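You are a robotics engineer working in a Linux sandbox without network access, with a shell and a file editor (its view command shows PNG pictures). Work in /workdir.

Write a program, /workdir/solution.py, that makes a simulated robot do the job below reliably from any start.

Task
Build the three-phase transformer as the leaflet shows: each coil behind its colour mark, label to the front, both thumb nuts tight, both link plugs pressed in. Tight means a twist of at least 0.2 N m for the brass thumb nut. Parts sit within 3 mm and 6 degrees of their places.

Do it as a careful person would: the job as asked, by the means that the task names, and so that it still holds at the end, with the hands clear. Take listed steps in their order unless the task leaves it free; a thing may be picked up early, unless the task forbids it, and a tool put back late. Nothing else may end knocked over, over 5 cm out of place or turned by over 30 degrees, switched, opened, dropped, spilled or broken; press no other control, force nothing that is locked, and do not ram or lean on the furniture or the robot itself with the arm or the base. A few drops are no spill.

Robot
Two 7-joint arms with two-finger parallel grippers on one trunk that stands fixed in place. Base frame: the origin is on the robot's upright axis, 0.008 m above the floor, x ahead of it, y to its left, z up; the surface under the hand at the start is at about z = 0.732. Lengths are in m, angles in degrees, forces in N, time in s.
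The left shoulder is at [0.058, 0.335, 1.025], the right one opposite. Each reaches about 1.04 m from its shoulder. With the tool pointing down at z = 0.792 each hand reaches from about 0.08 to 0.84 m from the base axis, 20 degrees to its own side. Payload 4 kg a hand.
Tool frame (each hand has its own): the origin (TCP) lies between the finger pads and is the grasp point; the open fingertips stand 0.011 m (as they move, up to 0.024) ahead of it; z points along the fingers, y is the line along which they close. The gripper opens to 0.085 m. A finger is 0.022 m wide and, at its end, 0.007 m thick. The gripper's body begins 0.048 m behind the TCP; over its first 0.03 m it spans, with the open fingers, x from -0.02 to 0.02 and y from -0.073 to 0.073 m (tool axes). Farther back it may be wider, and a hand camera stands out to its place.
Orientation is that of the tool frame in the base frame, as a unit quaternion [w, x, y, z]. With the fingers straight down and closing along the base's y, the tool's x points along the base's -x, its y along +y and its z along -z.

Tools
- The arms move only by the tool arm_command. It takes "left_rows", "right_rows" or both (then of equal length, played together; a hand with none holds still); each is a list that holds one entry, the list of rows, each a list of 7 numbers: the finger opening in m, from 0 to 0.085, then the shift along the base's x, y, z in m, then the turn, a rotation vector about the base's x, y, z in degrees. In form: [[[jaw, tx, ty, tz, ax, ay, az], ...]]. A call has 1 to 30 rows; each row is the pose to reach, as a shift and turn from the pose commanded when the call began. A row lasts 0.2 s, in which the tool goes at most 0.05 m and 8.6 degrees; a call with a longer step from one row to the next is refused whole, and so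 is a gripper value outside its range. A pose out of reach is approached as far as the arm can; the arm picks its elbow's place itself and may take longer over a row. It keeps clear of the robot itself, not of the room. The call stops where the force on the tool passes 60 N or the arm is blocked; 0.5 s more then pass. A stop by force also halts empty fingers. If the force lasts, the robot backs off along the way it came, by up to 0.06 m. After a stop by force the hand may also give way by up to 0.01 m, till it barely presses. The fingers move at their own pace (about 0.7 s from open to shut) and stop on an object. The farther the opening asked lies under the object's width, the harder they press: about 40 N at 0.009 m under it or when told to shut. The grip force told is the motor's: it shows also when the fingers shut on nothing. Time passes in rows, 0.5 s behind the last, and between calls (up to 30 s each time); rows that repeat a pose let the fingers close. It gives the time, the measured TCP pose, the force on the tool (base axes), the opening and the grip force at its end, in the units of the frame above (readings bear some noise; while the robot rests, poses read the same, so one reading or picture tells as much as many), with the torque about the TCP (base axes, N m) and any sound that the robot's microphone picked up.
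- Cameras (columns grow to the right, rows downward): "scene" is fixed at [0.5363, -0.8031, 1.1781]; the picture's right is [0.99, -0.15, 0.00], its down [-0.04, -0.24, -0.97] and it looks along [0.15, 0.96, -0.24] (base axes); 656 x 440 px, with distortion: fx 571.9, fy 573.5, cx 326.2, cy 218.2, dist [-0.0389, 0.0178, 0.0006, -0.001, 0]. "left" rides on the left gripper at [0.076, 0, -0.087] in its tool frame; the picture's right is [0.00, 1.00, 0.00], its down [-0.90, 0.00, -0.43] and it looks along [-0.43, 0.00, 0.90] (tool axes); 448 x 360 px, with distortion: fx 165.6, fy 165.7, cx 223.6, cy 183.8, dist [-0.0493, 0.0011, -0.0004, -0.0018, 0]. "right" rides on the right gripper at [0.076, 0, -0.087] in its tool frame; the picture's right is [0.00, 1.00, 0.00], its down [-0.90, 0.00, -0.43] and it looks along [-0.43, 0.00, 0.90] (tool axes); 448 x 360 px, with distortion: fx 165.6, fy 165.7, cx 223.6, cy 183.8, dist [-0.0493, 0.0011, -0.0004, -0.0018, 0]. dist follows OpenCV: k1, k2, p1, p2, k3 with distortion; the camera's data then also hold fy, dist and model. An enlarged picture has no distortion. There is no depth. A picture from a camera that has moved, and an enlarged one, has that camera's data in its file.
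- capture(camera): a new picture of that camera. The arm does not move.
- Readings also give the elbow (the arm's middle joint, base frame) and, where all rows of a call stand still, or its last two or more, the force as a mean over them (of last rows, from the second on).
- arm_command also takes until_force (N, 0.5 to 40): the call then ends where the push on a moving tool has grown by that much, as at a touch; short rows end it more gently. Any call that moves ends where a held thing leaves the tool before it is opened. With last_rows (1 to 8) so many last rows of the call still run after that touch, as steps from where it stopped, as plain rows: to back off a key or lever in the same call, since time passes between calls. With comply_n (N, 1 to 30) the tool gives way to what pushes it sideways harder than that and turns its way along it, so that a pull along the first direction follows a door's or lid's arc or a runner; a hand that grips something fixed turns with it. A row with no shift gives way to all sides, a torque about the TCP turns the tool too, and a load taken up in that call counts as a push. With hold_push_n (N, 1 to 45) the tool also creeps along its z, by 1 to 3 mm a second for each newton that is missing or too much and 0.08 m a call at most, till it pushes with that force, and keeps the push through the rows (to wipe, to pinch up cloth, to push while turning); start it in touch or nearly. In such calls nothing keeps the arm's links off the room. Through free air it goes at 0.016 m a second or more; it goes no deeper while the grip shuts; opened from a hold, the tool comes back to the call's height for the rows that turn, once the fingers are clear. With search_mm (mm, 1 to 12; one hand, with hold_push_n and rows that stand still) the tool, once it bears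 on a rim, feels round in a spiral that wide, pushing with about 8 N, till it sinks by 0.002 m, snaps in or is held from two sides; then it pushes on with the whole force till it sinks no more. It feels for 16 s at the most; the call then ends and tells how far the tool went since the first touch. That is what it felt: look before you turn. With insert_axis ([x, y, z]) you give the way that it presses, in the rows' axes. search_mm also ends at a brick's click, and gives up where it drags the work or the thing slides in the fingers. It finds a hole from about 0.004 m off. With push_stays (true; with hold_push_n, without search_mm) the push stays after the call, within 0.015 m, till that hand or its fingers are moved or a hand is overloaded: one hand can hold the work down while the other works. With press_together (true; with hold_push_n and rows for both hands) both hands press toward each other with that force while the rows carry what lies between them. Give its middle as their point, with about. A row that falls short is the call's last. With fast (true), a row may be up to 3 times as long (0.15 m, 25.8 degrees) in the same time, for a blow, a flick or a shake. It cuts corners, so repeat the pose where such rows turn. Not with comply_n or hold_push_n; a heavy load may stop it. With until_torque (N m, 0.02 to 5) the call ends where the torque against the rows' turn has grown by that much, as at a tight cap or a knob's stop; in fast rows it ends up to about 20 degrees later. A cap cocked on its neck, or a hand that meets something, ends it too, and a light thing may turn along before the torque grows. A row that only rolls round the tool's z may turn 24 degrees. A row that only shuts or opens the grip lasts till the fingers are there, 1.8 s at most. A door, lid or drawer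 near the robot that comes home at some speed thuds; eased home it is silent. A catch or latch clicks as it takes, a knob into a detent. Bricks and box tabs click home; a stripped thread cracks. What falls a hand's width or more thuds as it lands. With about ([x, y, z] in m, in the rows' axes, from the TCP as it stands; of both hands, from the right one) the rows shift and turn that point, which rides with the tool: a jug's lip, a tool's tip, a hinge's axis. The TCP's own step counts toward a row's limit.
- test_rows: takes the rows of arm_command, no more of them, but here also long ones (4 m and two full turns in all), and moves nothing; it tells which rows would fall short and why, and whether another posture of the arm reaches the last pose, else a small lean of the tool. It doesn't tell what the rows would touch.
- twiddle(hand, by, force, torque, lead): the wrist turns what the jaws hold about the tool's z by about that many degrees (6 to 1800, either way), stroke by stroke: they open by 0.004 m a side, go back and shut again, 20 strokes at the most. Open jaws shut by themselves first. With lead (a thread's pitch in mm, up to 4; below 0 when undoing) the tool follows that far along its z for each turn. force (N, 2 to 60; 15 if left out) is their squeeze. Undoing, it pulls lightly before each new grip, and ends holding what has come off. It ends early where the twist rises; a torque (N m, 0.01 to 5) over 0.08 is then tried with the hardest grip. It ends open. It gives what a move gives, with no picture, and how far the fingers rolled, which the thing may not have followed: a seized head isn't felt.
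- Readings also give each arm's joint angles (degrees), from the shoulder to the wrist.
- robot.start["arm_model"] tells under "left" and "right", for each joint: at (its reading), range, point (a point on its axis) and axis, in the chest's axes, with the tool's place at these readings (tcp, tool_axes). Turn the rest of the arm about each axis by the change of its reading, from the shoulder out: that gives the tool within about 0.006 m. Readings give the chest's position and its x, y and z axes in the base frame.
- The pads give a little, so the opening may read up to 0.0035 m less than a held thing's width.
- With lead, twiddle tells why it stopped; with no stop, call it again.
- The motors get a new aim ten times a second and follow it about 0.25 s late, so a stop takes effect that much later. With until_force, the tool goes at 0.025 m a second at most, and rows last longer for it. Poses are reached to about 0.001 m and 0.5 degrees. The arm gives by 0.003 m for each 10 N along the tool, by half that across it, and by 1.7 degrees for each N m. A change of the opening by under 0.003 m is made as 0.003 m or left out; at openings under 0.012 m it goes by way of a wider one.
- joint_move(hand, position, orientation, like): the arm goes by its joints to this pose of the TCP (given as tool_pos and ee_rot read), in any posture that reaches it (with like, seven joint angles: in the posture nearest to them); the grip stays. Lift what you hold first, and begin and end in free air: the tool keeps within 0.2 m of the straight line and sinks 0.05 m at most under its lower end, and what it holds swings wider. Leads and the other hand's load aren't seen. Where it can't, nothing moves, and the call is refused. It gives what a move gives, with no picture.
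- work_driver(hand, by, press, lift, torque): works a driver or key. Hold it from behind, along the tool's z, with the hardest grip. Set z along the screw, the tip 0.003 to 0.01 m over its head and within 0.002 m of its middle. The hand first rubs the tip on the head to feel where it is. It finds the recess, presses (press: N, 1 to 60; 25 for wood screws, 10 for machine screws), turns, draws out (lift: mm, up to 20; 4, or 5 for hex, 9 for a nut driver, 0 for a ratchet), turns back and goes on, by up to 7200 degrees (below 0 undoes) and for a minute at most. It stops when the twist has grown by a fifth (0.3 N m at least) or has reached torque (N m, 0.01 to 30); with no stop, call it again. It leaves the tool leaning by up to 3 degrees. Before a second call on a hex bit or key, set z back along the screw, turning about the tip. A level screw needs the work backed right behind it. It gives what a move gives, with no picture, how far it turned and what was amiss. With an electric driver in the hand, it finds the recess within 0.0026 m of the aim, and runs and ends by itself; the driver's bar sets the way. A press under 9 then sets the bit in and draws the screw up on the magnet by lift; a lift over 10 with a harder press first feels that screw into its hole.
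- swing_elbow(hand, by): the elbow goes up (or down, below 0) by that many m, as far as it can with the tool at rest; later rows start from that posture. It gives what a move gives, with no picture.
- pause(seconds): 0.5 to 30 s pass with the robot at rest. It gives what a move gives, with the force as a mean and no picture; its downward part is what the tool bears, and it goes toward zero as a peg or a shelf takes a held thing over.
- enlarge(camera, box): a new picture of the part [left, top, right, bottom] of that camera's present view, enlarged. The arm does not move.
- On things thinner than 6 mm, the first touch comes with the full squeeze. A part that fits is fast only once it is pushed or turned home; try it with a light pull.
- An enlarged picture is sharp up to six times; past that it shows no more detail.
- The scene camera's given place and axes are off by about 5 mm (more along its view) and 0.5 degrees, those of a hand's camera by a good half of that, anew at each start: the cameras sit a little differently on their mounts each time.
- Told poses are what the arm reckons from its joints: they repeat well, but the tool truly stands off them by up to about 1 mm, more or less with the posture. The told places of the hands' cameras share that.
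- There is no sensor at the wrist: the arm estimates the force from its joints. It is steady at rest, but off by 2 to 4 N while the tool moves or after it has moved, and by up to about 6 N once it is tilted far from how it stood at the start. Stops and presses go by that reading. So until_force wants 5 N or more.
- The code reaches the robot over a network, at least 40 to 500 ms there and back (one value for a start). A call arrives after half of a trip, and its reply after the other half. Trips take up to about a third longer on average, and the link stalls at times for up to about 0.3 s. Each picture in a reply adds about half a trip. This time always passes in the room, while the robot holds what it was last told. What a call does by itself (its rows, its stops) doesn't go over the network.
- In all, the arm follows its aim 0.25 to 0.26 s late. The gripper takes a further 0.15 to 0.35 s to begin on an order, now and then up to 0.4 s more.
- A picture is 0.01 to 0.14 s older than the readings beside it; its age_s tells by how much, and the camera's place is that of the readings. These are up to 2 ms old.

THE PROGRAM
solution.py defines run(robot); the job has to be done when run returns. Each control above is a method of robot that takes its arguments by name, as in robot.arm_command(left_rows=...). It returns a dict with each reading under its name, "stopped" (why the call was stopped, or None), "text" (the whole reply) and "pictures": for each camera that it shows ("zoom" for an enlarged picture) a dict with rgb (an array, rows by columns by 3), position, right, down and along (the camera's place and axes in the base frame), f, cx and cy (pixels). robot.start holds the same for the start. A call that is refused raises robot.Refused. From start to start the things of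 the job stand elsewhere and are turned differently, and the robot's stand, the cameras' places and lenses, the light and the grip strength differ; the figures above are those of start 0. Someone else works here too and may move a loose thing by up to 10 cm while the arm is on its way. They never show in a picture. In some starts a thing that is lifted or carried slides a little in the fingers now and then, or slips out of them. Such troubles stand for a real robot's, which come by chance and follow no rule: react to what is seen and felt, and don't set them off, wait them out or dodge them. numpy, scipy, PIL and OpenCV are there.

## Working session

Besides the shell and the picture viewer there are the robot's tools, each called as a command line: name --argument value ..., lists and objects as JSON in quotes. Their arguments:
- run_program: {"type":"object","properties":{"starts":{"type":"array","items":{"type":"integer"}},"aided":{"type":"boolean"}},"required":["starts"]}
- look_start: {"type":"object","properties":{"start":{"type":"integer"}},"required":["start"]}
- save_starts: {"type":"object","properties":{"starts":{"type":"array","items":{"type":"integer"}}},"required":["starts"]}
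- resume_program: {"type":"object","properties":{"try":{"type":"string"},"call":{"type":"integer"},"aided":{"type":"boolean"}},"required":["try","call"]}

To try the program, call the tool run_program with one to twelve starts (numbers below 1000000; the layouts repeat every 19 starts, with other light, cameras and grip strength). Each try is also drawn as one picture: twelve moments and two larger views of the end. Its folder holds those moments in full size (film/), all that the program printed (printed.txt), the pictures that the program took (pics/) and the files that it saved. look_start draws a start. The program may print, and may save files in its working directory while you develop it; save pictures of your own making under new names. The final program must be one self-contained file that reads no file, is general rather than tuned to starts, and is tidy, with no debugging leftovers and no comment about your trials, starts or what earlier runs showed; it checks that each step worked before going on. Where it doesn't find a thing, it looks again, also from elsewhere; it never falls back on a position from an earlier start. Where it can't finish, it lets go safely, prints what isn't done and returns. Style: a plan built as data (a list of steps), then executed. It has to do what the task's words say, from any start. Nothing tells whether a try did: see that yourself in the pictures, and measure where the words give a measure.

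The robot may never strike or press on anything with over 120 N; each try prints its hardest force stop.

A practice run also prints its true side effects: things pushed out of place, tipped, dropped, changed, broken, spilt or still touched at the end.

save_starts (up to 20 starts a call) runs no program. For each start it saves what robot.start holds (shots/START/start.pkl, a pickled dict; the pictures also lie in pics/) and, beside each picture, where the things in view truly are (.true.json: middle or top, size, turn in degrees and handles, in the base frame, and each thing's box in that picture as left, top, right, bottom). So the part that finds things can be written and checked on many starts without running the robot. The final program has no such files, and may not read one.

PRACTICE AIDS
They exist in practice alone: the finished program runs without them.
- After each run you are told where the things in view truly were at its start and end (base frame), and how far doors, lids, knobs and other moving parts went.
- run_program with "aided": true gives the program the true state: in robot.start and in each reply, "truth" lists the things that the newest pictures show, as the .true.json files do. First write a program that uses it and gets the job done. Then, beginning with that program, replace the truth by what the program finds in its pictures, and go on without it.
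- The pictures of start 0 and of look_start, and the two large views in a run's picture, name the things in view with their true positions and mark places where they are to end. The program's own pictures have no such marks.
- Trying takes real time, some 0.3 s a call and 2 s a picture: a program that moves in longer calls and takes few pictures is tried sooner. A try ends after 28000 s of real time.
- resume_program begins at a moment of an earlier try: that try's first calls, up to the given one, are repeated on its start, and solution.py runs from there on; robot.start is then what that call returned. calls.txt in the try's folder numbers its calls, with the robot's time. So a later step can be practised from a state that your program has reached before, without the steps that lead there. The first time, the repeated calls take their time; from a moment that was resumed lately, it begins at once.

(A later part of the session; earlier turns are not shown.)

```bash
cd /workdir && cat src/40_* src/45_*
```

```text
# ---------------------------------------------------------------------------
# Pictures, and fitting shapes to them
# ---------------------------------------------------------------------------

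MAT_TINT = np.array([0.70, 1.0, 0.81])


def camera_pose(picture):
    axes = np.column_stack([picture[name] for name in ("right", "down", "along")])
    return pose(picture["position"], Rotation.from_matrix(axes).as_matrix())


def sample(image, pixels):
    """The image's values at an array of pixel positions, 0 outside it."""
    flat = pixels.reshape(-1, pixels.shape[-2], 2).astype(np.float32)
    return cv2.remap(image, flat, None, cv2.INTER_LINEAR).reshape(pixels.shape[:-1] + image.shape[2:])


def round_kernel(radius):
    return cv2.getStructuringElement(cv2.MORPH_ELLIPSE, (2 * int(round(radius)) + 1,) * 2)


def ramp(values, low, high):
    return np.clip((values - low) / (high - low), 0, 1)


def mat_tint(pictures):
    """The green mat's colour in these pictures, with its green channel as 1."""
    pixels = np.vstack([rgb[::4, ::4].reshape(-1, 3) for rgb in pictures]).astype(float)
    red, green, blue = pixels.T
    mat = pixels[(green > 1.12 * red) & (green > 1.02 * blue) & (green > 40) & (green < 248)]
    return np.median(mat / mat[:, 1:2], 0) if len(mat) else MAT_TINT


def classify(rgb, tint):
    """For each of COLOURS, how much each pixel looks like it (0 to 1)."""
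    image = cv2.GaussianBlur(rgb.astype(np.float32), (0, 0), 0.8) * np.float32(MAT_TINT / tint / 255)
    hue, saturation, value = cv2.split(cv2.cvtColor(image, cv2.COLOR_RGB2HSV))

    def hued(middle, spread, least):
        return ramp(np.abs(wrap(hue - middle)), spread + 3, spread - 3) * ramp(saturation, 0.8 * least, 1.2 * least)

    matlike = hued(145, 22, 0.17) * ramp(saturation, 0.46, 0.38)
    light = value / (np.median(value[matlike > 0.9]) if (matlike > 0.9).mean() > 0.03 else 0.65)
    grey, dark = ramp(saturation, 0.24, 0.14), ramp(light, 0.36, 0.24)
    glare = hued(150, 35, 0.06) * ramp(value, 0.9, 0.96)
    maps = {
        "mat": np.maximum(matlike * (1 - dark), glare),
        "red": hued(-2, 15, 0.33),
        "green": hued(133, 15, 0.3) * ramp(saturation, 0.35, 0.43),
        "yellow": hued(55, 13, 0.38),
        "blue": hued(215, 22, 0.28),
        "orange": np.maximum(hued(28, 15, 0.36), hued(38, 14, 0.2) * ramp(value, 0.9, 0.96)),
        "brass": np.maximum(hued(65, 33, 0.2), ramp(saturation, 0.2, 0.1) * ramp(light, 1.05, 1.3)),
        "iron": np.maximum(grey * ramp(light, 1.3, 1.05), dark),
        "white": grey * ramp(light, 0.55, 0.85),
        "pin": 0.4 * (1 - hued(28, 15, 0.36)) + 0.6 * grey,
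        "hole": ramp(light, 0.85, 0.55),
    }
    maps["holder"] = np.maximum(maps["white"], 0.8 * maps["orange"])
    return np.stack([maps[name] for name in COLOURS]).astype(np.float32)


class View:
    """An enlarged picture from the hand camera, with where the camera and the hand were."""

    def __init__(self, eye, picture, opening):
        self.eye, self.rgb, self.focus = eye, picture["rgb"], picture["f"]
        self.centre = np.array([picture["cx"], picture["cy"]]) - 0.5
        self.size = np.array(self.rgb.shape[1::-1])
        self.told, self.opening, self.load = camera_pose(picture), opening, []
        self.tone = cv2.GaussianBlur(np.sqrt(self.rgb.astype(np.float32) / 255 + 0.02), (0, 0), 0.8)

    @property
    def camera(self):
        return self.told @ self.eye.correction

    @property
    def tool(self):
        return self.told @ inv(self.eye.mount)

    @property
    def hand(self):
        return placed(self.tool, gripper(self.opening)[:FINGER_BOXES]) + self.load

    def unblocked(self):
        return ~self.cover(self.hand, MM) & self.rgb.any(2)

    def evidence(self):
        """For each colour and pixel: from 1 (it is that colour) to -1 (it isn't), 0 behind the hand."""
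        return (2 * classify(self.rgb, self.eye.tint) - 1) * self.unblocked

    def without(self, boxes):
        """The same view with these boxes blanked out."""
        view = copy.copy(self)
        view.evidence = self.evidence * ~self.cover(boxes, MM / 2)
        return view

    def looks_like(self, *colours):
        return self.evidence[[COLOURS.index(colour) for colour in colours]].max(0)

    def project(self, points, camera=None):
        camera = self.camera if camera is None else camera
        local = (points - camera[:3, 3]) @ camera[:3, :3]
        return self.centre + self.focus * local[..., :2] / np.maximum(local[..., 2:], 0.005)

    def scale(self, point):
        """Pixels per metre at this point."""
        return self.focus / max((point - self.camera[:3, 3]) @ self.camera[:3, 2], 0.02)

    def shows(self, pixels, border=0):
        return ((pixels > border) & (pixels < self.size - 1 - border)).all(-1)

    def cover(self, boxes, margin=0.0):
        """The pixels that these boxes, grown by the margin, cover."""
        mask = np.zeros(self.rgb.shape[:2], np.uint8)
        for middle, half in boxes:
            pixels = np.clip(self.project(apply(middle, CUBE * (half + margin))), -9000, 9000)
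            cv2.fillConvexPoly(mask, cv2.convexHull(np.round(pixels).astype(np.int32)), 1)
        return mask > 0


class Match:
    """A shape's visible edge samples in one view, with the edges that the picture has across each of them."""

    def __init__(self, view, shape, frame, reach, blockers):
        eye = view.camera[:3, 3]
        edges = shape.outline(apply(inv(frame), eye))
        points = apply(frame, edges[:, :3])
        self.reach = float(np.clip(np.round(reach * view.scale(apply(frame, shape.middle))), 2, 25))
        seen = view.shows(view.project(points), self.reach + 3)
        seen &= ~hidden(eye, points, placed(frame, shape.solids), -0.25 * MM)
        seen &= ~hidden(eye, points, view.hand + blockers, 0.8 * MM)
        self.view, self.expected = view, int(seen.sum())
        self.points, self.normals, self.targets = np.zeros((0, 3)), np.zeros((0, 2)), np.zeros(0)
        self.strengths = None
        if self.expected:
            self.pair(frame, edges[seen])

    def pair(self, frame, edges):
        """Pairs each sample with the nearest clear edge."""
        pixels = self.view.project(apply(frame, edges[:, :3]))
        along = self.view.project(apply(frame, edges[:, :3] + 1e-4 * edges[:, 3:])) - pixels
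        along /= norm(along, axis=1, keepdims=True) + 1e-12
        across = np.c_[-along[:, 1], along[:, 0]]
        offsets = np.arange(-self.reach - 1, self.reach + 1.1, 0.5)
        scan = pixels[:, None] + offsets[:, None] * across[:, None]
        profile = np.mean([sample(self.view.tone, scan + k * along[:, None]) for k in range(-2, 3)], 0)
        slope = norm(profile[:, 2:] - profile[:, :-2], axis=2)
        before, here, after, offsets = slope[:, :-2], slope[:, 1:-1], slope[:, 2:], offsets[2:-2]
        strengths = (here >= np.maximum(before, after)) * here / (here + 0.03)
        merit = strengths * np.exp(-(offsets / self.reach) ** 2)
        best = np.arange(len(edges)), merit.argmax(1)
        curve = np.minimum(before[best] - 2 * here[best] + after[best], -1e-9)
        targets = (pixels * across).sum(1) + offsets[best[1]] + 0.25 * (before[best] - after[best]) / curve
        found = merit[best] > 0.22
        self.points, self.normals, self.targets = edges[found, :3], across[found], targets[found]
        self.strengths = strengths[found]

    def errors(self, frame, camera=None):
        return (self.view.project(apply(frame, self.points), camera) * self.normals).sum(1) - self.targets

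    def residuals(self, frame):
        """The errors in pixels, with those of stray pairs damped."""
        errors, soft = self.errors(frame), self.reach / 4
        return np.sign(errors) * soft * np.sqrt(np.log1p((errors / soft) ** 2))

    def support(self, offsets, blur):
        """For each row of offsets (pixels across the samples): how much edge the samples meet there."""
        table = cv2.GaussianBlur(self.strengths, (0, 1), 2 * blur) * 5 * blur
        rows = np.broadcast_to(np.arange(len(table), dtype=np.float32), offsets.shape)
        return cv2.remap(table, 2 * (offsets + self.reach), rows, cv2.INTER_LINEAR).sum(1)


def leeway(shifts, turns, frame=np.eye(4)):
    """How far a fit may stray: shifts in mm and turns in degrees, along and about the frame's axes."""
    sizes = np.r_[np.broadcast_to(shifts, 3) * MM, np.radians(np.broadcast_to(turns, 3))]
    return np.kron(np.eye(2), frame[:3, :3]) * sizes


def strayed(shape, frame, step):
    """The pose shifted, and turned about the shape's middle."""
    return nudged(frame @ shift(*shape.middle), step) @ shift(*-shape.middle)


def search_edges(views, shape, guess, slack, blockers):
    """The pose within the slack at which the most edge samples lie on edges, by a broad random search."""
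    matches = [Match(view, shape, guess, 4 * MM, blockers) for view in views]
    matches = [match for match in matches if len(match.points)]
    if not matches:
        return guess
    gains = [np.float32([match.errors(strayed(shape, guess, step)) - match.errors(guess) for step in slack.T])
             for match in matches]
    random, count = np.random.default_rng(0), sum(match.expected for match in matches)
    steps = np.zeros((128, 6), np.float32)
    for size in np.geomspace(1, 0.04, 9):
        moves = random.standard_normal((len(steps), 1536 // len(steps), 6), np.float32) * float(size)
        moves *= random.random(moves.shape) < 0.6
        moves[:, 0] = 0
        tried = steps[:, None] + moves
        support = sum(match.support(tried.reshape(-1, 6) @ gain, 0.6 + float(size))
                      for match, gain in zip(matches, gains))
        scores = support.reshape(tried.shape[:2]) / count - 0.002 * (tried ** 2).sum(2)
        order = np.argsort(-scores.max(1))[:int(0.75 * len(steps))]
        steps = tried[order, scores.argmax(1)[order]]
    return strayed(shape, guess, slack @ steps[0])


def fit_edges(views, shape, guess, slack, blockers, reaches=(2.5, 1.5, 0.8, 0.5)):
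    """Refines a pose on the nearest edges; returns it with the share of edges that agree."""
    def residuals(steps):
        frame = strayed(shape, guess, slack @ steps)
        return np.concatenate([match.residuals(frame) for match in matches] + [steps])

    steps, frame = np.zeros(6), guess
    for reach in reaches:
        matches = [Match(view, shape, frame, reach * MM, blockers) for view in views]
        steps = least_squares(residuals, steps, method="lm", max_nfev=70).x
        frame = strayed(shape, guess, slack @ steps)
    agreeing = sum((np.abs(match.errors(frame)) < 1).sum() for match in matches)
    return frame, agreeing / max(sum(match.expected for match in matches), 30)


def best_fit(fits):
    return max(fits, key=lambda fit: fit[1])


def fit_mount(views, eye, base, blockers):
    """Finds how the camera really sits on the hand from views of the base; returns the base's pose."""
    slacks = [leeway(4, 0.5), leeway(10, (0.05, 0.05, 3))] + [leeway(0.25, 0.04)] * len(views)
    slack = np.concatenate([np.diag(each) for each in slacks])
    start, steps = eye.correction, np.zeros(len(slack))

    def unpack(steps):
        mount, frame, *wobbles = (steps * slack).reshape(-1, 6)
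        correction = start @ nudged(np.eye(4), mount)
        cameras = [nudged(view.told, wobble) @ correction for view, wobble in zip(views, wobbles)]
        return correction, nudged(base, frame), cameras

    def residuals(steps):
        _, frame, cameras = unpack(steps)
        return np.concatenate([match.errors(frame, camera)[close] for match, camera, close
                               in zip(matches, cameras, agreeing)] + [steps])

    def seen_in(view):
        guesses = [climb([view], BASE, [shift(z=rise * MM) @ base], leeway((5, 5, 0), 0))[0] for rise in (-7, 0, 7)]
        return best_fit(fit_edges([view], BASE, guess, leeway(5, 0.5), blockers, reaches=(4, 3, 1.5, 0.8))
                        for guess in guesses + [base])[0]

    frames = [seen_in(view) for view in views]
    matches = [Match(view, BASE, frame, 0.8 * MM, blockers) for view, frame in zip(views, frames)]
    agreeing = [np.abs(match.errors(frame)) < 0.7 for match, frame in zip(matches, frames)]
    eye.correction, base, _ = unpack(least_squares(residuals, steps, method="lm").x)
    return base


def colour_score(views, shape, axes, middles, stride=1):
    """For many poses at once: the apparent area of the shape that has the right colour less the area
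    that hasn't, and its whole apparent area."""
    cells, normals = np.float32(shape.cells - shape.middle)[::stride], np.float32(shape.normals)[::stride]
    paint = shape.paint[::stride]
    weights = np.where(paint == COLOURS.index("hole"), np.float32(5), np.float32(1))
    score = whole = 0
    for view in views:
        camera = view.camera
        turned = np.float32(camera[:3, :3].T @ axes)
        places = np.float32((middles - camera[:3, 3]) @ camera[:3, :3])
        local = turned @ cells.T + places[:, :, None]
        sight = -(places / norm(places, axis=1, keepdims=True) ** 3)[:, None] @ turned
        areas = np.maximum(sight[:, 0] @ normals.T, 0) * weights
        pixels = (local[:, :2] / local[:, 2:]).transpose(0, 2, 1) * view.focus + np.float32(view.centre)
        for colour in np.unique(paint):
            chosen = paint == colour
            score += (sample(view.evidence[colour], pixels[:, chosen]) * areas[:, chosen]).sum(1)
        whole += areas.sum(1)
    return score, whole


def colour_fit(views, shape, frame):
    """How well the colours match at this pose, from -1 to 1."""
    score, whole = colour_score(views, shape, frame[None, :3, :3], apply(frame, shape.middle)[None])
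    return float(score[0] / whole[0])


def climb(views, shape, frames, slack, keep=1, rounds=14):
    """Improves many poses by random steps, dropping the worse ones; returns the best few."""
    random, tries = np.random.default_rng(0), 10
    axes = np.array([frame[:3, :3] for frame in frames])
    middles = np.array([apply(frame, shape.middle) for frame in frames])
    for count in range(rounds):
        tries = min(max(tries, 240 // len(axes)), 60)
        steps = random.normal(size=(len(axes), tries, 6)) * 0.12 ** (count / rounds)
        steps *= random.random(steps.shape) < 0.6
        steps[:, 0] = 0
        steps = steps.reshape(-1, 6) @ slack.T
        axes = Rotation.from_rotvec(steps[:, 3:]).as_matrix() @ np.repeat(axes, tries, 0)
        middles = np.repeat(middles, tries, 0) + steps[:, :3]
        scores = colour_score(views, shape, axes, middles, 5 if len(axes) > 400 else 1)[0].reshape(-1, tries)
        order = np.argsort(-scores.max(1))[:max(keep, int(0.55 * len(scores)))]
        best = order * tries + scores.argmax(1)[order]
        axes, middles = axes[best], middles[best]
    return [pose(middle, turned) @ shift(*-shape.middle) for turned, middle in zip(axes, middles)]


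class Chart:
    """A level grid over a part of the bench, onto which views are drawn."""

    CELL = 2 * MM

    def __init__(self, frame, x_range, y_range):
        x, y = np.meshgrid(np.arange(*x_range, self.CELL), np.arange(*y_range, self.CELL))
        self.frame, self.points = frame, apply(frame, np.stack([x, y, 0 * x], -1))

    def draw(self, views, colours, height=0.0, known=()):
        """The mean evidence for any of the colours at this height; known things count against."""
        total, seen = 0, 0
        for view in views:
            pixels = view.project(self.points + height * UP)
            weight = np.where(view.cover(known, MM), np.float32(-0.1), np.float32(1))
            total += sample(np.where(weight < 0, weight, view.looks_like(*colours)), pixels)
            seen += sample(np.abs(weight) * view.unblocked, pixels)
        return ((total - 0.05) / (seen + 0.05)).astype(np.float32)

    def spots(self, image, length, width, count):
        """The best places for a patch of this size that stands out from its surroundings."""
        reach = int((length / 2 + 0.015) / self.CELL)
        x, y = np.meshgrid(*[np.arange(-reach, reach + 1) * self.CELL] * 2)
        angles = np.arange(0, 180, 6) if length > 2 * width else [0]
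        responses = []
        for angle in np.radians(angles):
            along, across = x * np.cos(angle) + y * np.sin(angle), y * np.cos(angle) - x * np.sin(angle)
            outside = np.hypot(np.maximum(np.abs(along) - (length - width) / 2, 0), across) - width / 2
            core, rim = outside < 0, np.abs(outside - 0.009) < 0.004
            kernel = np.float32(0.6 * core / core.sum() - 0.4 * rim / rim.sum())
            responses.append(cv2.filter2D(image, -1, kernel, borderType=cv2.BORDER_REPLICATE))
        best, turns, found = np.max(responses, 0), np.argmax(responses, 0), []
        while len(found) < count and best.max() > 0.15:
            cell = np.unravel_index(best.argmax(), best.shape)
            spot = pose(self.points[cell], self.frame[:3, :3]) @ turn("z", angles[turns[cell]])
            found.append((best[cell], spot))
            near = np.abs(apply(inv(spot), self.points)[..., :2]) < (0.7 * length, 0.7 * width)
            best[near.all(-1)] = 0
        return found
# ---------------------------------------------------------------------------
# The loose parts: how they can lie, how they can be held and how they are found
# ---------------------------------------------------------------------------

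UPRIGHT, HALF_TURN, UPSIDE_DOWN = np.eye(4), turn("z", 180), turn("x", 180)
ON_FACE = [turn("x", 90), turn("x", -90)]
ON_END = [turn("y", 90), turn("y", -90)]
FINGER_GAP = 5 * MM


@dataclasses.dataclass
class Faces:
    """Two opposite faces that the pads can hold, in mm and degrees."""

    heading: float      # of the line from one face to the other
    width: float        # between them
    breadth: float
    heights: tuple


@dataclasses.dataclass(eq=False)
class Kind:
    """What all parts of one kind share."""

    name: str
    shape: Shape
    colours: tuple      # what gives it away from afar
    footprint: tuple    # length and width from above, in m
    least_match: float  # the match of colours and edges that counts as seeing it
    rests: list         # the ways it can lie on the mat
    alike: list         # turns that leave it the same
    similar: list       # moves that leave its outline nearly the same
    faces: list
    count: int = 1
    stands: list = dataclasses.field(default_factory=list)      # the ways it can stand in a holder

    def grasps(self):
        """All ways to hold it: the tool's poses in the part's frame, the widths and the flaws."""
        found = [grasp for faces in self.faces for grasp in grasps_on(self.shape, faces)]
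        return [np.array(column) for column in zip(*found)]


def grasps_on(shape, faces):
    """Grasps on a pair of faces; a small or off-centre patch under the pads is a flaw."""
    width, (low, high) = faces.width * MM, faces.heights
    centre = shift(z=(low + high) / 2 * MM) @ turn("z", faces.heading - 90)
    x, z = np.meshgrid(np.arange(-10.5, 11), -np.arange(0.5, 36))
    pad = np.c_[x.ravel(), 0 * x.ravel(), z.ravel()] * MM
    surface, body = skin(shape.solids[:3], 8 * MM), gripper(width)[FINGER_BOXES - 2:]
    spacing = max(min(high - low, faces.breadth) / 7, 2)
    for pitch, bite, aside in itertools.product(np.arange(-180, 180, 7.5), range(-2, 6), (0, -5, 5)):
        tips = turn("y", pitch) @ POINTING_DOWN @ shift(aside * MM, 0, bite * spacing * MM)
        points = apply(tips, pad) / MM
        patch = points[(np.abs(points[:, 0]) < faces.breadth / 2) & (np.abs(points[:, 2]) < (high - low) / 2)]
        if len(patch) < 55:
            continue
        flaw = 150 / len(patch) + norm(patch.mean(0)) / (1.5 * spacing + 3) + abs(aside) / 15
        for side in (UPRIGHT, HALF_TURN):
            hold = centre @ tips @ shift(z=-fingertip(width)) @ side
            if clearance(apply(inv(hold), surface), body).min() > 8 * MM:
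                yield hold, width, flaw


def flipped(height):
    return shift(z=2 * height * MM) @ UPSIDE_DOWN


def coil_kind(colour):
    turns = [turn("z", angle) @ way for angle in range(0, 360, 90) for way in (UPRIGHT, flipped(26.2))]
    return Kind(f"{colour} coil", coil_shape(colour), (colour, "iron", "orange"), (0.052, 0.052), 1.05,
                [UPRIGHT, UPSIDE_DOWN] + ON_FACE + ON_END, [UPRIGHT], turns[1:],
                [Faces(way, 52, 48, (0, 52)) for way in (0, 90)])


COILS = {colour: coil_kind(colour) for colour in LIMB_X}
IRON_YOKE = Kind("iron yoke", YOKE, ("iron",), (0.148, 0.024), 1.2, [UPRIGHT],
                 [UPRIGHT, HALF_TURN], [], [Faces(90, 24, 148, (1, 23))])
CLAMP_BAR = Kind("clamp bar", BAR, ("blue",), (0.21, 0.028), 1.0, [UPRIGHT, UPSIDE_DOWN] + ON_FACE,
                 [UPRIGHT, HALF_TURN], [flipped(7.5)], [Faces(90, 33, 148, (0, 15))])
THUMB_NUT = Kind("thumb nut", NUT, ("brass",), (0.024, 0.024), 0.9, [UPRIGHT, UPSIDE_DOWN] + ON_FACE,
                 [turn("z", way) for way in range(0, 360, 30)], [flipped(10.5)],
                 [Faces(way, 26, 12, (5, 16)) for way in range(0, 180, 30)], count=2)
LINK_PLUG = Kind("link plug", PLUG, ("orange",), (0.018, 0.018), 1.42, ON_FACE + ON_END + [UPSIDE_DOWN],
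                 [UPRIGHT, HALF_TURN], [flipped(23)],
                 [Faces(0, 31, 11, (12, 34)), Faces(90, 13, 28, (12, 34))], count=2, stands=[UPRIGHT])
PLUG_HOLDER = Kind("plug holder", HOLDER, ("holder",), (0.088, 0.042), 0.9, [UPRIGHT], [UPRIGHT], [], [])


def resting(shape, spot, way):
    """The shape's pose when it lies this way with its middle over the spot."""
    frame = way @ shift(*-shape.middle)
    return spot @ shift(z=-apply(frame, shape.corners)[:, 2].min()) @ frame


def levelled(shape, frame, level):
    """The pose with its most upright axis made quite upright, and on the mat if it nearly is."""
    axis = max((side * frame[:3, k] for k in range(3) for side in SIDES), key=lambda axis: axis[2])
    frame = nudged(frame @ shift(*shape.middle), np.r_[0, 0, 0, swing(axis, UP)]) @ shift(*-shape.middle)
    gap = apply(frame, shape.corners)[:, 2].min() - level
    return shift(z=-gap) @ frame if gap < 4.5 * MM else frame


def refine(views, shape, guess, slack, blockers):
    """An edge fit, with the sum of its colour match and its edge match."""
    starts = [search_edges(views, shape, guess @ turn("z", phase), slack, blockers) for phase in shape.phases]
    frame, edges = best_fit(fit_edges(views, shape, start, slack / 2, blockers, (0.8, 0.5, 0.5)) for start in starts)
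    if len(shape.phases) > 1:
        frame = frame @ turn("z", heading(guess[:3, 0] @ frame[:3, :3]))
    return frame, edges + colour_fit(views, shape, frame)


def follow(views, shape, guess, slack, blockers):
    """The pose of a part that is at or near the guess, and how well it matches."""
    def merit(fit):
        stray = norm(inv(slack) @ step_between(guess @ shift(*shape.middle), fit[0] @ shift(*shape.middle)))
        return fit[1] - 0.6 * colour_fit(views, shape, fit[0]) - min(0.02 * stray, 0.15)

    starts = [guess] + climb(views, shape, [guess] * 6, 2 * slack, 2)
    fits = [refine(views, shape, start, slack, blockers) for start in starts]
    for spread in (2, 1):
        fits.append(refine(views, shape, max(fits, key=merit)[0], spread * slack, blockers))
    return max(fits, key=merit)


def recognise(views, kind, spot, level, blockers):
    """The best pose of a part near the spot, and how well it matches."""
    shape, slender, fits = kind.shape, kind.footprint[0] > 2 * kind.footprint[1], []
    wide = leeway(np.array([1, 1, 0.7]) * (3 + 80 * shape.radius), 9)
    slack, free = leeway((10, 4, 2), (1, 1, 3), spot) if slender else wide, leeway(3, 4)
    for way in kind.rests + kind.stands:
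        guesses = [resting(shape, spot, turn("z", yaw) @ way) for yaw in range(0, 360, 180 if slender else 20)]
        fits += [(guess, colour_fit(views, shape, guess)) for guess in climb(views, shape, guesses, slack, 2)]
    fits.sort(key=lambda fit: -fit[1])
    fit = best_fit(refine(views, shape, guess, free, blockers) for guess, _ in fits[:8])
    if fit[1] < kind.least_match - 0.5:
        return fit
    fit = best_fit([fit] + [refine(views, shape, fit[0] @ move, free, blockers) for move in [UPRIGHT] + kind.similar])
    flat = follow(views, shape, levelled(shape, fit[0], level), leeway((2, 2, 0.3), (0.02, 0.02, 3)), blockers)
    return flat if flat[1] > fit[1] - 0.1 else fit


def candidates(views, chart, kind, known, count):
    """Spots where a part of this kind may lie, each with its merit."""
    height = 1.3 * kind.shape.middle[2]
    image = chart.draw(views, kind.colours, height, known)
    if len(kind.colours) > 2:
        own = np.maximum(chart.draw(views, kind.colours[:1], height, known) + 0.8, 0)
        image = (image + 1) * ramp(cv2.blur(own, (45, 45)), 0, 0.025) - 1
    return chart.spots(image, *kind.footprint, count)


def recognise_base(views, chart):
    """The base's pose from its yellow and red marks, or None."""
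    marks = [[spot[:3, 3] for _, spot in chart.spots(chart.draw(views, [colour], 14 * MM), 0.041, 0.02, 8)]
             for colour in ("yellow", "red")]
    guesses = [pose((left + right) / 2) @ turn("z", heading(right - left)) @ shift(y=18 * MM)
               for left, right in itertools.product(*marks) if abs(norm(right - left) - 0.124) < 0.025]
    if not guesses:
        return None
    guess = climb(views, BASE, guesses, leeway(6, (0, 0, 3)))[0]
    frame, edges = fit_edges(views, BASE, guess, leeway(4, (0.01, 0.01, 2)), [], reaches=(4, 3))
    return frame if edges > 0.15 else None
```

```bash
cd /workdir && cat src/50_* src/60_*
```

```text
class Hand(Arm):
    """An arm together with the camera that rides on it."""

    def __init__(self, robot, side):
        super().__init__(robot, side)
        self.lens = robot.start["pictures"][side]
        self.mount, self.sightings = inv(self.pose) @ camera_pose(self.lens), 1
        self.correction, self.tint, self.calibrated = np.eye(4), MAT_TINT, False

    def snap(self, window):
        reply = self.robot.enlarge(camera=self.side, box=[int(edge) for edge in window])
        picture = reply["pictures"]["zoom"]
        self.sightings += 1
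        drift = step_between(self.mount, inv(self.pose) @ camera_pose(picture))
        self.mount = nudged(self.mount, drift / self.sightings)
        return View(self, picture, self.opening)

    def look(self, points, margin):
        """An enlarged picture of these points and the margin around them."""
        local = apply(inv(self.pose @ self.mount @ self.correction), np.atleast_2d(points))
        scale = self.lens["f"] / np.maximum(local[:, 2:], 0.02)
        size, centre = np.array(self.lens["rgb"].shape[1::-1]), (self.lens["cx"], self.lens["cy"])
        low = np.clip(((local[:, :2] - margin) * scale).min(0) + centre, 0, size)
        high = np.clip(((local[:, :2] + margin) * scale).max(0) + centre, 0, size)
        half = size / 2 * np.clip(((high - low) / size).max(), 1 / 6, 0.9)
        middle = np.clip((low + high) / 2, half, size - half)
        return self.snap(np.r_[middle - half, middle + half])

    def above(self, point, height, aside=0.0):
        """The tool pose that puts the camera this high over a point."""
        eye = self.mount[:3, 3]
        frame = tool_pose(point + height * UP, self.bearing(point)) @ shift(-eye[0], aside, -eye[2])
        return self.within_reach(frame, point)

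    def holds(self, width):
        return abs(self.opening - width + 1.5 * MM) < 3.5 * MM and self.read("grip_force") > 8
# ---------------------------------------------------------------------------
# The bench as an obstacle, and the choice of grasps
# ---------------------------------------------------------------------------

SMALL, TALL = 0.055, 0.27
STANDOFF = 0.06


@dataclasses.dataclass(eq=False)
class Part:
    kind: Kind
    frame: np.ndarray
    fitted: bool = False

    @property
    def solids(self):
        return placed(self.frame, self.kind.shape.solids)

    @property
    def middle(self):
        return apply(self.frame, self.kind.shape.middle)


class Relief:
    """Heights over the bench as an image, to tell how deep points dip into things."""

    def __init__(self, origin, cell, heights):
        self.to_image, self.cell, self.heights, self.grown = inv(origin), cell, heights, {}

    def support(self, points, radius):
        """The height at these points of what is broad enough for a disc of this radius."""
        broad = cv2.morphologyEx(self.heights, cv2.MORPH_OPEN, round_kernel(radius / self.cell))
        return sample(broad, apply(self.to_image, points)[..., :2] / self.cell)

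    def dip(self, frames, points, spread):
        """For each pose of the points: how far the lowest is under the relief, widened by the spread."""
        if spread not in self.grown:
            self.grown[spread] = cv2.dilate(self.heights, round_kernel(spread / self.cell))
        if not len(frames):
            return np.zeros(0)
        frames = np.float32(self.to_image @ frames)
        local = np.float32(points) @ frames[:, :3, :3].transpose(0, 2, 1) + frames[:, None, :3, 3]
        heights = cv2.remap(self.grown[spread], local[..., :2] / np.float32(self.cell), None, cv2.INTER_NEAREST)
        return (heights - local[..., 2]).max(1)


class Bench:
    """The base, the parts recognised so far, and how high everything else may be."""

    def __init__(self, base):
        self.base, self.level, self.parts = base, base[2, 3], []
        flat = pose(base[:3, 3]) @ turn("z", heading(base[:3, 0]))
        self.chart = Chart(flat, (-0.64, 0.5), (-0.4, 0.44))
        self.origin = pose(self.chart.points[0, 0], flat[:3, :3])
        self.clutter = np.full(self.chart.points.shape[:2], SMALL, np.float32)

    def solids_of_parts(self, but=None):
        return [solid for part in self.parts if part is not but for solid in part.solids]

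    def solids(self, but=None):
        return placed(self.base, BASE.solids + STUDS) + self.solids_of_parts(but)

    def parts_of(self, kind):
        return [part for part in self.parts if part.kind is kind]

    def bare(self, view):
        """Where a view shows the mat, a yellow line on it or a known thing."""
        mat, yellow = (view.looks_like(colour) > -0.4 for colour in ("mat", "yellow"))
        kernel = round_kernel(10.5 * MM * view.focus / (view.camera[2, 3] - self.level))
        thin = cv2.morphologyEx(np.uint8(~mat), cv2.MORPH_OPEN, kernel) == 0
        bare = (mat | yellow & thin) & view.unblocked | view.cover(self.solids(), 3 * MM)
        return cv2.morphologyEx(np.uint8(bare), cv2.MORPH_CLOSE, np.ones((3, 3)))

    def note(self, views, least):
        """Where enough views show the bench, lowers the clutter to the level that is seen against the mat."""
        masks = [self.bare(view) for view in views]
        shown = sum(sample(np.float32(view.unblocked), view.project(self.chart.points)) > 0.99 for view in views)
        chosen = shown >= least
        self.clutter[chosen] = SMALL
        for height in np.arange(0, SMALL, 5 * MM):
            points = self.chart.points[chosen] + height * UP
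            free = np.zeros_like(chosen)
            for view, mask in zip(views, masks):
                pixels = view.project(points)
                columns, rows = np.clip(np.round(pixels), 0, view.size - 1).astype(int).T
                free[chosen] |= view.shows(pixels) & (mask[rows, columns] > 0)
            self.clutter[free] = height
            chosen &= ~free

    def reliefs(self, but=None):
        """Two reliefs: of the known things, and of the clutter, where wide things count as tall."""
        known = np.zeros(2 * np.array(self.clutter.shape), np.float32)
        hulls = [apply(inv(self.origin), corners([solid])) for solid in self.solids(but)]
        for hull in sorted(hulls, key=lambda hull: hull[:, 2].max()):
            cv2.fillConvexPoly(known, cv2.convexHull(np.round(hull[:, :2] / MM).astype(np.int32)), hull[:, 2].max())
        inside = cv2.distanceTransform(np.uint8(self.clutter > SMALL - MM), cv2.DIST_L2, 3) * Chart.CELL
        clutter = np.minimum(cv2.medianBlur(self.clutter, 3) + 2 * inside, TALL)
        return Relief(self.origin, MM, known), Relief(self.origin, Chart.CELL, clutter)

    def chart_round(self, point, reach):
        """A chart that lies on the mat and on the known things round a point."""
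        chart = Chart(shift(*point[:2], self.level), (-reach, reach), (-reach, reach))
        chart.points[..., 2] += self.reliefs()[0].support(chart.points, 0.01)
        return chart

    def likely_places(self, views, kind, vacated):
        """Where far views hint at a part of this kind: first on the mat, then on the base."""
        crowded = Relief(self.origin, Chart.CELL, cv2.blur(np.float32(self.clutter > 0), (70, 70)))

        def doubt(candidate):
            merit, spot = candidate
            return crowded.support(spot[None, :3, 3], 0)[0] + apart(spot, self.base)[0] - merit

        on_mat = sorted(candidates(views, self.chart, kind, self.solids() + vacated, 20), key=doubt)[:5]
        on_base = candidates(views, self.chart_round(self.base[:3, 3], 0.13), kind, [], 4)
        return [[apply(spot, kind.shape.middle * UP) for _, spot in spots] for spots in (on_mat, on_base)]

    def discern(self, views, chart, kind):
        """A part of this kind that the views show on the chart and that isn't known yet, or None."""
        known, spots = self.solids(), []
        views = [view.without([solid for twin in self.parts_of(kind) for solid in twin.solids]) for view in views]
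        for _, spot in candidates(views, chart, kind, known, 2) + candidates(views, chart, kind, [], 2 * kind.count):
            if all(apart(spot, other)[0] > 4 * MM for other in spots):
                spots.append(spot)
        fits = [recognise(views, kind, spot, self.level, known) for spot in spots]
        fits = [(frame, match) for frame, match in fits if match > kind.least_match
                and (clearance(apply(frame, kind.shape.edges[:, :3]), known) < -2 * MM).mean() < 0.1]
        return Part(kind, best_fit(fits)[0]) if fits else None

    def free_spot(self, part, hand):
        """The roomiest place on the mat that the hand reaches with ease."""
        known, clutter = self.reliefs(part)
        empty = (known.heights[::2, ::2] == 0) & (clutter.heights == 0)
        room = cv2.distanceTransform(np.uint8(empty), cv2.DIST_L2, 3) * Chart.CELL
        points = self.chart.points[..., :2]
        stretch = np.maximum(norm(points - hand.shoulder[:2], axis=-1) - 0.45, 0)
        merit = np.minimum(room, 0.13) - 0.3 * stretch - 0.05 * norm(points - self.base[:2, 3], axis=-1)
        return pose(self.chart.points[np.unravel_index(merit.argmax(), merit.shape)], self.origin[:3, :3])


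@functools.lru_cache
def hand_skin(width):
    """Points on a hand that opens round this width, each set with the least and the ample room for it."""
    shut, wide = gripper(width), gripper(min(width + 2 * FINGER_GAP, OPEN))
    return [(skin(shut[:2] + wide[:PAD_BOXES], 5 * MM), 1 * MM, 4 * MM),
            (skin(wide[PAD_BOXES:], 16 * MM), 6 * MM, 15 * MM)]


def has_room(hand, tool, width, known):
    """Whether the hand can be at this pose and open there."""
    return hand.reaches(tool, 0) and all(known.dip(tool[None], points, 0) < 0 for points, _, _ in hand_skin(width))


def squared(hold, intended):
    """A grasp as it is once the pads have turned and pushed the part's faces to themselves."""
    across = intended[:3, 1]
    return nudged(hold, np.r_[across * (across @ (intended - hold)[:3, 3]), swing(hold[:3, 1], across)])


def efforts(hand, kind, frame, rise, reliefs):
    """How awkward each grasp is with the part at this pose and that much above it; inf where it can't be."""
    holds, widths, flaws = kind.grasps
    known, clutter = reliefs
    tools = frame @ holds
    lean = np.degrees(np.arccos(np.clip(-tools[:, 2, 2], -1, 1)))
    outward = tools[:, :2, 0] @ turn("z", hand.bearing(frame[:3, 3]))[:2, 0]
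    costs = flaws / 2 + lean / 40 + (lean / 45) ** 2 + 0.1 * (1 - outward) ** 2
    costs[(lean > 61) | ~hand.reaches(tools) | ~hand.reaches(shift(z=rise) @ tools)] = np.inf
    for width in np.unique(widths):
        for points, least, ample in hand_skin(width):
            chosen = np.flatnonzero(np.isfinite(costs) & (widths == width))
            blocked = known.dip(tools[chosen], points, least) > -1.5 * least
            costs[chosen[blocked]], chosen = np.inf, chosen[~blocked]
            costs[chosen] += known.dip(tools[chosen], points, ample) > 0
            costs[chosen] += clutter.dip(tools[chosen], points, ample) > 0
            costs[chosen] += np.maximum(clutter.dip(tools[chosen], points, least), 0) / (1.5 * MM)
    return costs


class Station:
    """A place for a part, given as poses with surcharges: each grasp's least effort there, for each hand."""

    def __init__(self, hands, kind, choices, rise, reliefs):
        self.frames = [frame for frame, _ in choices]
        table = np.array([[efforts(hand, kind, frame, rise, reliefs) + extra for hand in hands]
                          for frame, extra in choices])
        self.choice, self.costs = table.argmin(0), table.min(0)
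        self.costs[1:] += 1.5


@dataclasses.dataclass
class Leg:
    """One pick and put: the hand and its grasp, and the part's pose at both ends."""

    hand: Hand
    hold: np.ndarray
    width: float
    start: np.ndarray
    end: np.ndarray
    last: bool


def plan_leg(hands, bench, part, step, mishaps):
    """The first leg of the easiest way to bring the part to the step's seat, setting it down between legs."""
    kind, reliefs, regrasp = part.kind, bench.reliefs(part), 2.0
    holds, widths, _ = kind.grasps
    hinge = pose(part.middle) @ turn("z", heading(part.middle))
    shunned = sum(norm((part.frame @ holds - tool)[:, :3] * (1, 1, 1, 20), axis=(1, 2)) < 0.5 for tool in mishaps)
    tipped = [(hinge @ turn("y", -angle) @ inv(hinge) @ part.frame, 0.6 * angle + 1.5 * shunned)
              for angle in (0, 4, 8, 12, 16)]
    start = Station(hands, kind, tipped, STANDOFF, reliefs)
    blind = [2 * np.maximum((way @ holds)[:, 1, 0] + 0.5, 0) for way in kind.alike]
    seats = [(bench.base @ step.seat @ way, extra) for way, extra in zip(kind.alike, blind)]
    goal = Station(hands, kind, seats, step.entry, reliefs)

    def between(first, second):
        return (first.costs + second.costs).min()

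    target = goal
    if between(start, goal) > start.costs.min() + goal.costs.min() + regrasp:
        spot = bench.free_spot(part, hands[0])
        stops = [Station(hands, kind, [(resting(kind.shape, spot, turn("z", yaw) @ way), index / 4)], STANDOFF, reliefs)
                 for index, way in enumerate(kind.rests) for yaw in range(0, 360, 30)]
        links = np.array([[between(first, second) for second in stops] for first in stops]) + regrasp
        remaining = np.array([between(stop, goal) for stop in stops]) + regrasp
        for _ in range(3):
            remaining = np.minimum(remaining, (links + remaining).min(1))
        totals = remaining + [between(start, stop) for stop in stops]
        if totals.min() < between(start, goal):
            target = stops[totals.argmin()]
    if not np.isfinite(between(start, target)):
        raise Setback(f"there is no way to take the {kind.name}")
    best = np.unravel_index((start.costs + target.costs).argmin(), start.costs.shape)
    return Leg(hands[best[0]], holds[best[1]], widths[best[1]],
               start.frames[start.choice[best]], target.frames[target.choice[best]], target is goal)
```

```bash
cd /workdir && cat src/70_*
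```

```text
# ---------------------------------------------------------------------------
# Looking round, fetching parts and lining them up
# ---------------------------------------------------------------------------

NOMINAL_LEVEL = 0.74
SURVEY = [(0.5, 0.6), (0.5, 0.3), (0.5, 0.0), (0.74, 0.0), (0.76, 0.3), (0.74, 0.6)]
SURVEY_WINDOW = (94, 0, 354, 208)
CALIBRATION = [(180, 0), (90, 0), (0, 0), (-60, 0), (-45, 25), (90, -25)]


class Worker:
    """The robot at the bench. One hand works at a time; the other waits at its side."""

    def __init__(self, robot):
        self.hands = [Hand(robot, "left"), Hand(robot, "right")]
        self.hand, self.bench = self.hands[1], None
        self.offsets = itertools.cycle((0.0, 0.06, -0.06, 0.12, -0.12))
        self.overview, self.vacated = [], []    # the last survey, and what has been taken away since
        self.held, self.hold, self.leg = None, None, None
        self.mishaps = []                       # tool poses of picks that came to nothing

    # Moving about

    def travel(self, goal):
        """Moves the working hand to the goal by the lowest way that is clear."""
        hand = self.hand
        if self.bench is None:
            hand.move(goal)
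            return
        load = placed(inv(self.hold), self.held.kind.shape.solids) if self.held else []
        points = skin(gripper(max(hand.opening, hand.jaw)) + load, 15 * MM)
        reliefs, ways = self.bench.reliefs(self.held), []
        for level in min(hand.aim[2, 3], goal[2, 3]) + np.arange(0, 0.25, 0.01):
            first, second = (hand.within_reach(shift(z=level - end[2, 3]) @ end) if level > end[2, 3] else end
                             for end in (hand.aim, goal))
            across = np.array(hand.route([first, second], 0.015)[len(hand.route([first], 0.015)) - 1:])
            dip = max(relief.dip(across, points, 15 * MM).max() for relief in reliefs)
            ways.append((dip, [first, first, second, second, goal]))
            if dip < -12 * MM:
                break
        hand.move(*min(ways, key=lambda way: way[0])[1], pace=0.025 if self.held else 0.04)

    def park(self):
        hand = self.hand
        place = np.array([0.36, np.sign(hand.shoulder[1]) * 0.5, 1.05])
        roll = lean_and_yaw(hand.pose)[1] - hand.bearing(hand.pose[:3, 3])
        self.travel(tool_pose(place, hand.bearing(place) + roll))

    def change_to(self, hand):
        if hand is not self.hand:
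            self.park()
            self.hand = hand

    # Looking round

    def survey(self):
        """Pictures the whole bench, each time from other places."""
        self.change_to(self.hands[0])
        views, aside = [], next(self.offsets)
        for x, y in SURVEY:
            self.travel(self.hand.above(np.array([x, y, NOMINAL_LEVEL]), 0.4, aside))
            views.append(self.hand.snap(SURVEY_WINDOW))
        self.hand.tint = mat_tint([view.rgb for view in views])
        self.overview, self.vacated = views, []
        if self.bench:
            self.bench.parts = [part for part in self.bench.parts if part.fitted]
            self.bench.note(views, 1)

    def calibrate(self, base, blockers):
        """Looks at the base from all round to learn the camera's mount; returns the base's pose."""
        hand, centre, views = self.hand, apply(base, (0, 0, 0.05)), []
        for yaw, pitch in CALIBRATION:
            frame = pose(centre, base[:3, :3]) @ turn("z", yaw) @ turn("y", pitch) @ POINTING_DOWN
            self.travel(hand.within_reach(frame @ shift(-0.02, 0, -0.17), centre))
            views.append(hand.look(centre, 0.115))
        hand.tint, hand.calibrated = mat_tint([view.rgb for view in views]), True
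        return fit_mount(views, hand, base, blockers)

    def find_base(self):
        self.survey()
        base = recognise_base(self.overview, Chart(shift(z=NOMINAL_LEVEL), (0.2, 1.05), (-0.4, 0.9)))
        if base is None:
            raise Setback("the transformer base isn't in sight")
        self.bench = Bench(self.calibrate(base, []))
        self.bench.note(self.overview, 1)

    def find_holder(self):
        """Notes the plugs' holder as an obstacle; unrecognised, it counts as clutter."""
        holder = self.find(PLUG_HOLDER)
        if holder:
            holder.fitted = True

    def examine(self, kind, point):
        """Looks closely at a place and notes the parts of this kind there; returns the most upright, or None."""
        bench, reach, views, found = self.bench, max(kind.shape.radius + 0.03, 0.07), [], []
        tops = corners(bench.solids())
        height = np.max(tops[norm(tops[:, :2] - point[:2], axis=1) < 0.22, 2] - point[2] + 0.13, initial=0.25)
        self.change_to(self.hands[0])
        for aside in (0.055, -0.055):
            self.travel(self.hand.above(point, height, aside))
            views.append(self.hand.look(point, reach + 0.005))
        chart = bench.chart_round(point, reach)
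        while len(bench.parts_of(kind)) < kind.count and (part := bench.discern(views, chart, kind)):
            bench.parts.append(part)
            found.append(part)
        bench.note(views, len(views))
        return max(found, key=lambda part: part.frame[2, 2], default=None)

    def places_to_look(self, kind, last):
        """Where the part was last seen or the overview hints at one, then where a new survey does."""
        bench = self.bench
        loose = [part for part in bench.parts_of(kind) if not part.fitted]
        if loose:
            last = last if last in loose else loose[0]
            bench.parts.remove(last)
            yield last.middle
        else:
            yield from bench.likely_places(self.overview, kind, self.vacated)[0][:3]
        self.survey()
        yield from itertools.chain(*bench.likely_places(self.overview, kind, []))

    def find(self, kind, last=None):
        """A loose part of this kind, or None."""
        return next(filter(None, (self.examine(kind, point) for point in self.places_to_look(kind, last))), None)

    def sight(self, part, slack):
        """Sees where a part near the fingers really is; returns whether it is there."""
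        view = self.hand.look(corners(part.solids), 0.015)
        frame, match = follow([view], part.kind.shape, part.frame, slack, self.bench.solids(part))
        if match < part.kind.least_match - 0.25:
            return False
        part.frame = frame
        return True

    # Handling parts

    def take_over(self, hand):
        """Makes this hand ready for close work."""
        self.change_to(hand)
        if not hand.calibrated:
            self.calibrate(self.bench.base, self.bench.solids_of_parts())

    def pick(self, part, leg):
        hand, kind, planned = leg.hand, part.kind, part.frame
        self.take_over(hand)
        hand.jaw, self.leg = leg.width + 2 * FINGER_GAP, leg
        self.vacated += part.solids
        self.travel(shift(z=STANDOFF) @ leg.start @ leg.hold)
        seen = self.sight(part, leeway((2, 2, 0.4), (0.3, 0.3, 2)))
        distance, angle = apart(planned, part.frame)
        if not seen or distance > 6 * MM or angle > 8:
            self.leg = None
            raise Setback(f"the {kind.name} has moved")
        grasp = part.frame @ inv(planned) @ leg.start @ leg.hold
        hand.move(shift(z=STANDOFF) @ grasp)
        if hand.feel(grasp, 8):
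            raise Setback(f"the fingers met something on their way to the {kind.name}")
        hand.grip(leg.width - 0.012)
        if not hand.holds(leg.width):
            raise Setback(f"the fingers missed the {kind.name}")
        self.held, self.hold = part, squared(inv(part.frame) @ grasp, leg.hold)
        hand.move(shift(z=STANDOFF) @ hand.aim, pace=0.008)

    def sight_load(self):
        """Sees how the held part sits in the fingers now; returns the views, or None if it isn't recognised."""
        hand, part = self.hand, self.held
        if not hand.holds(self.leg.width):
            raise Setback(f"the {part.kind.name} has slipped out of the fingers")
        part.frame = hand.pose @ inv(self.hold)
        overhang = max(part.kind.shape.corners[:, 0].max() - 0.026, 0)
        near_end = part.middle + overhang * part.frame[:3, 0] * np.sign(self.hold[0, 0])
        views = [hand.look(near_end, 0.035), hand.look(near_end, 0.075)]
        frame, match = follow(views, part.kind.shape, views[0].tool @ inv(self.hold),
                              leeway((2, 0.5, 1.5), (0.5, 3, 0.5), hand.pose), self.bench.solids(part))
        if match < part.kind.least_match - 0.4:
            return None
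        part.frame, self.hold = frame, inv(frame) @ views[0].tool
        return views

    def line_up(self, seat, rise):
        """Holds the part this high over its seat, as seen together with the base; returns the tool's seated pose."""
        hand, part, bench = self.hand, self.held, self.bench
        self.travel(hand.within_reach(shift(z=rise + 0.018) @ bench.base @ seat @ self.hold))
        of_base = []
        for _ in range(5):
            views = self.sight_load()
            if not views:
                raise Setback(f"the {part.kind.name} isn't in the fingers as it was")
            for view in views + [hand.look(apply(bench.base, BASE.edges[:, :3]), 0.005)]:
                view.load = part.solids
                of_base.append(view)
            base, match = fit_edges(of_base, BASE, bench.base, leeway(1, 0.1), bench.solids_of_parts(part))
            seated = base @ seat @ self.hold
            if match < 0.25:
                raise Setback("the base isn't seen where it was")
            if not has_room(hand, seated, self.leg.width, bench.reliefs(part)[0]):
                raise Setback(f"the {part.kind.name} has slid too far in the fingers")
            distance, angle = apart(shift(z=rise) @ seated, hand.pose)
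            hand.move(shift(z=rise) @ seated, pace=0.005)
            if distance < 1.5 * MM and angle < 1.5:
                return seated
        raise Setback(f"the {part.kind.name} doesn't line up")

    def release(self):
        """Opens the fingers a little and draws the hand up."""
        hand = self.hand
        if self.held:
            self.held.frame = hand.pose @ inv(self.hold)
        self.held = self.leg = None
        hand.grip(max(hand.jaw, hand.opening + 2 * FINGER_GAP))
        hand.move(hand.within_reach(shift(z=STANDOFF) @ hand.aim), pace=0.015)

    def set_down(self, frame):
        hand = self.hand
        self.travel(hand.within_reach(shift(z=STANDOFF) @ frame @ self.hold))
        self.sight_load()
        hand.move(hand.within_reach(shift(z=0.04) @ frame @ self.hold), pace=0.015)
        hand.feel(hand.within_reach(shift(z=-0.02) @ frame @ self.hold), 6)
        self.release()

    def recover(self):
        """Frees the hand after a setback; a part that it still holds goes back onto the mat."""
        hand, part, leg, bench = self.hand, self.held, self.leg, self.bench
        if part and not hand.holds(leg.width):
            self.release()
            part.frame = shift(z=bench.level + 0.02 - part.middle[2]) @ part.frame
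            return
        if leg:
            self.mishaps.append(leg.start @ leg.hold)
        if not part:
            self.release()
            return
        hand.move(hand.within_reach(shift(z=STANDOFF) @ hand.aim), pace=0.008)
        lay = inv(bench.origin) @ levelled(part.kind.shape, leg.start, bench.level)
        self.set_down(resting(part.kind.shape, bench.free_spot(part, hand), pose(axes=lay[:3, :3])))

    def withdraw(self):
        self.recover()
        self.park()
```

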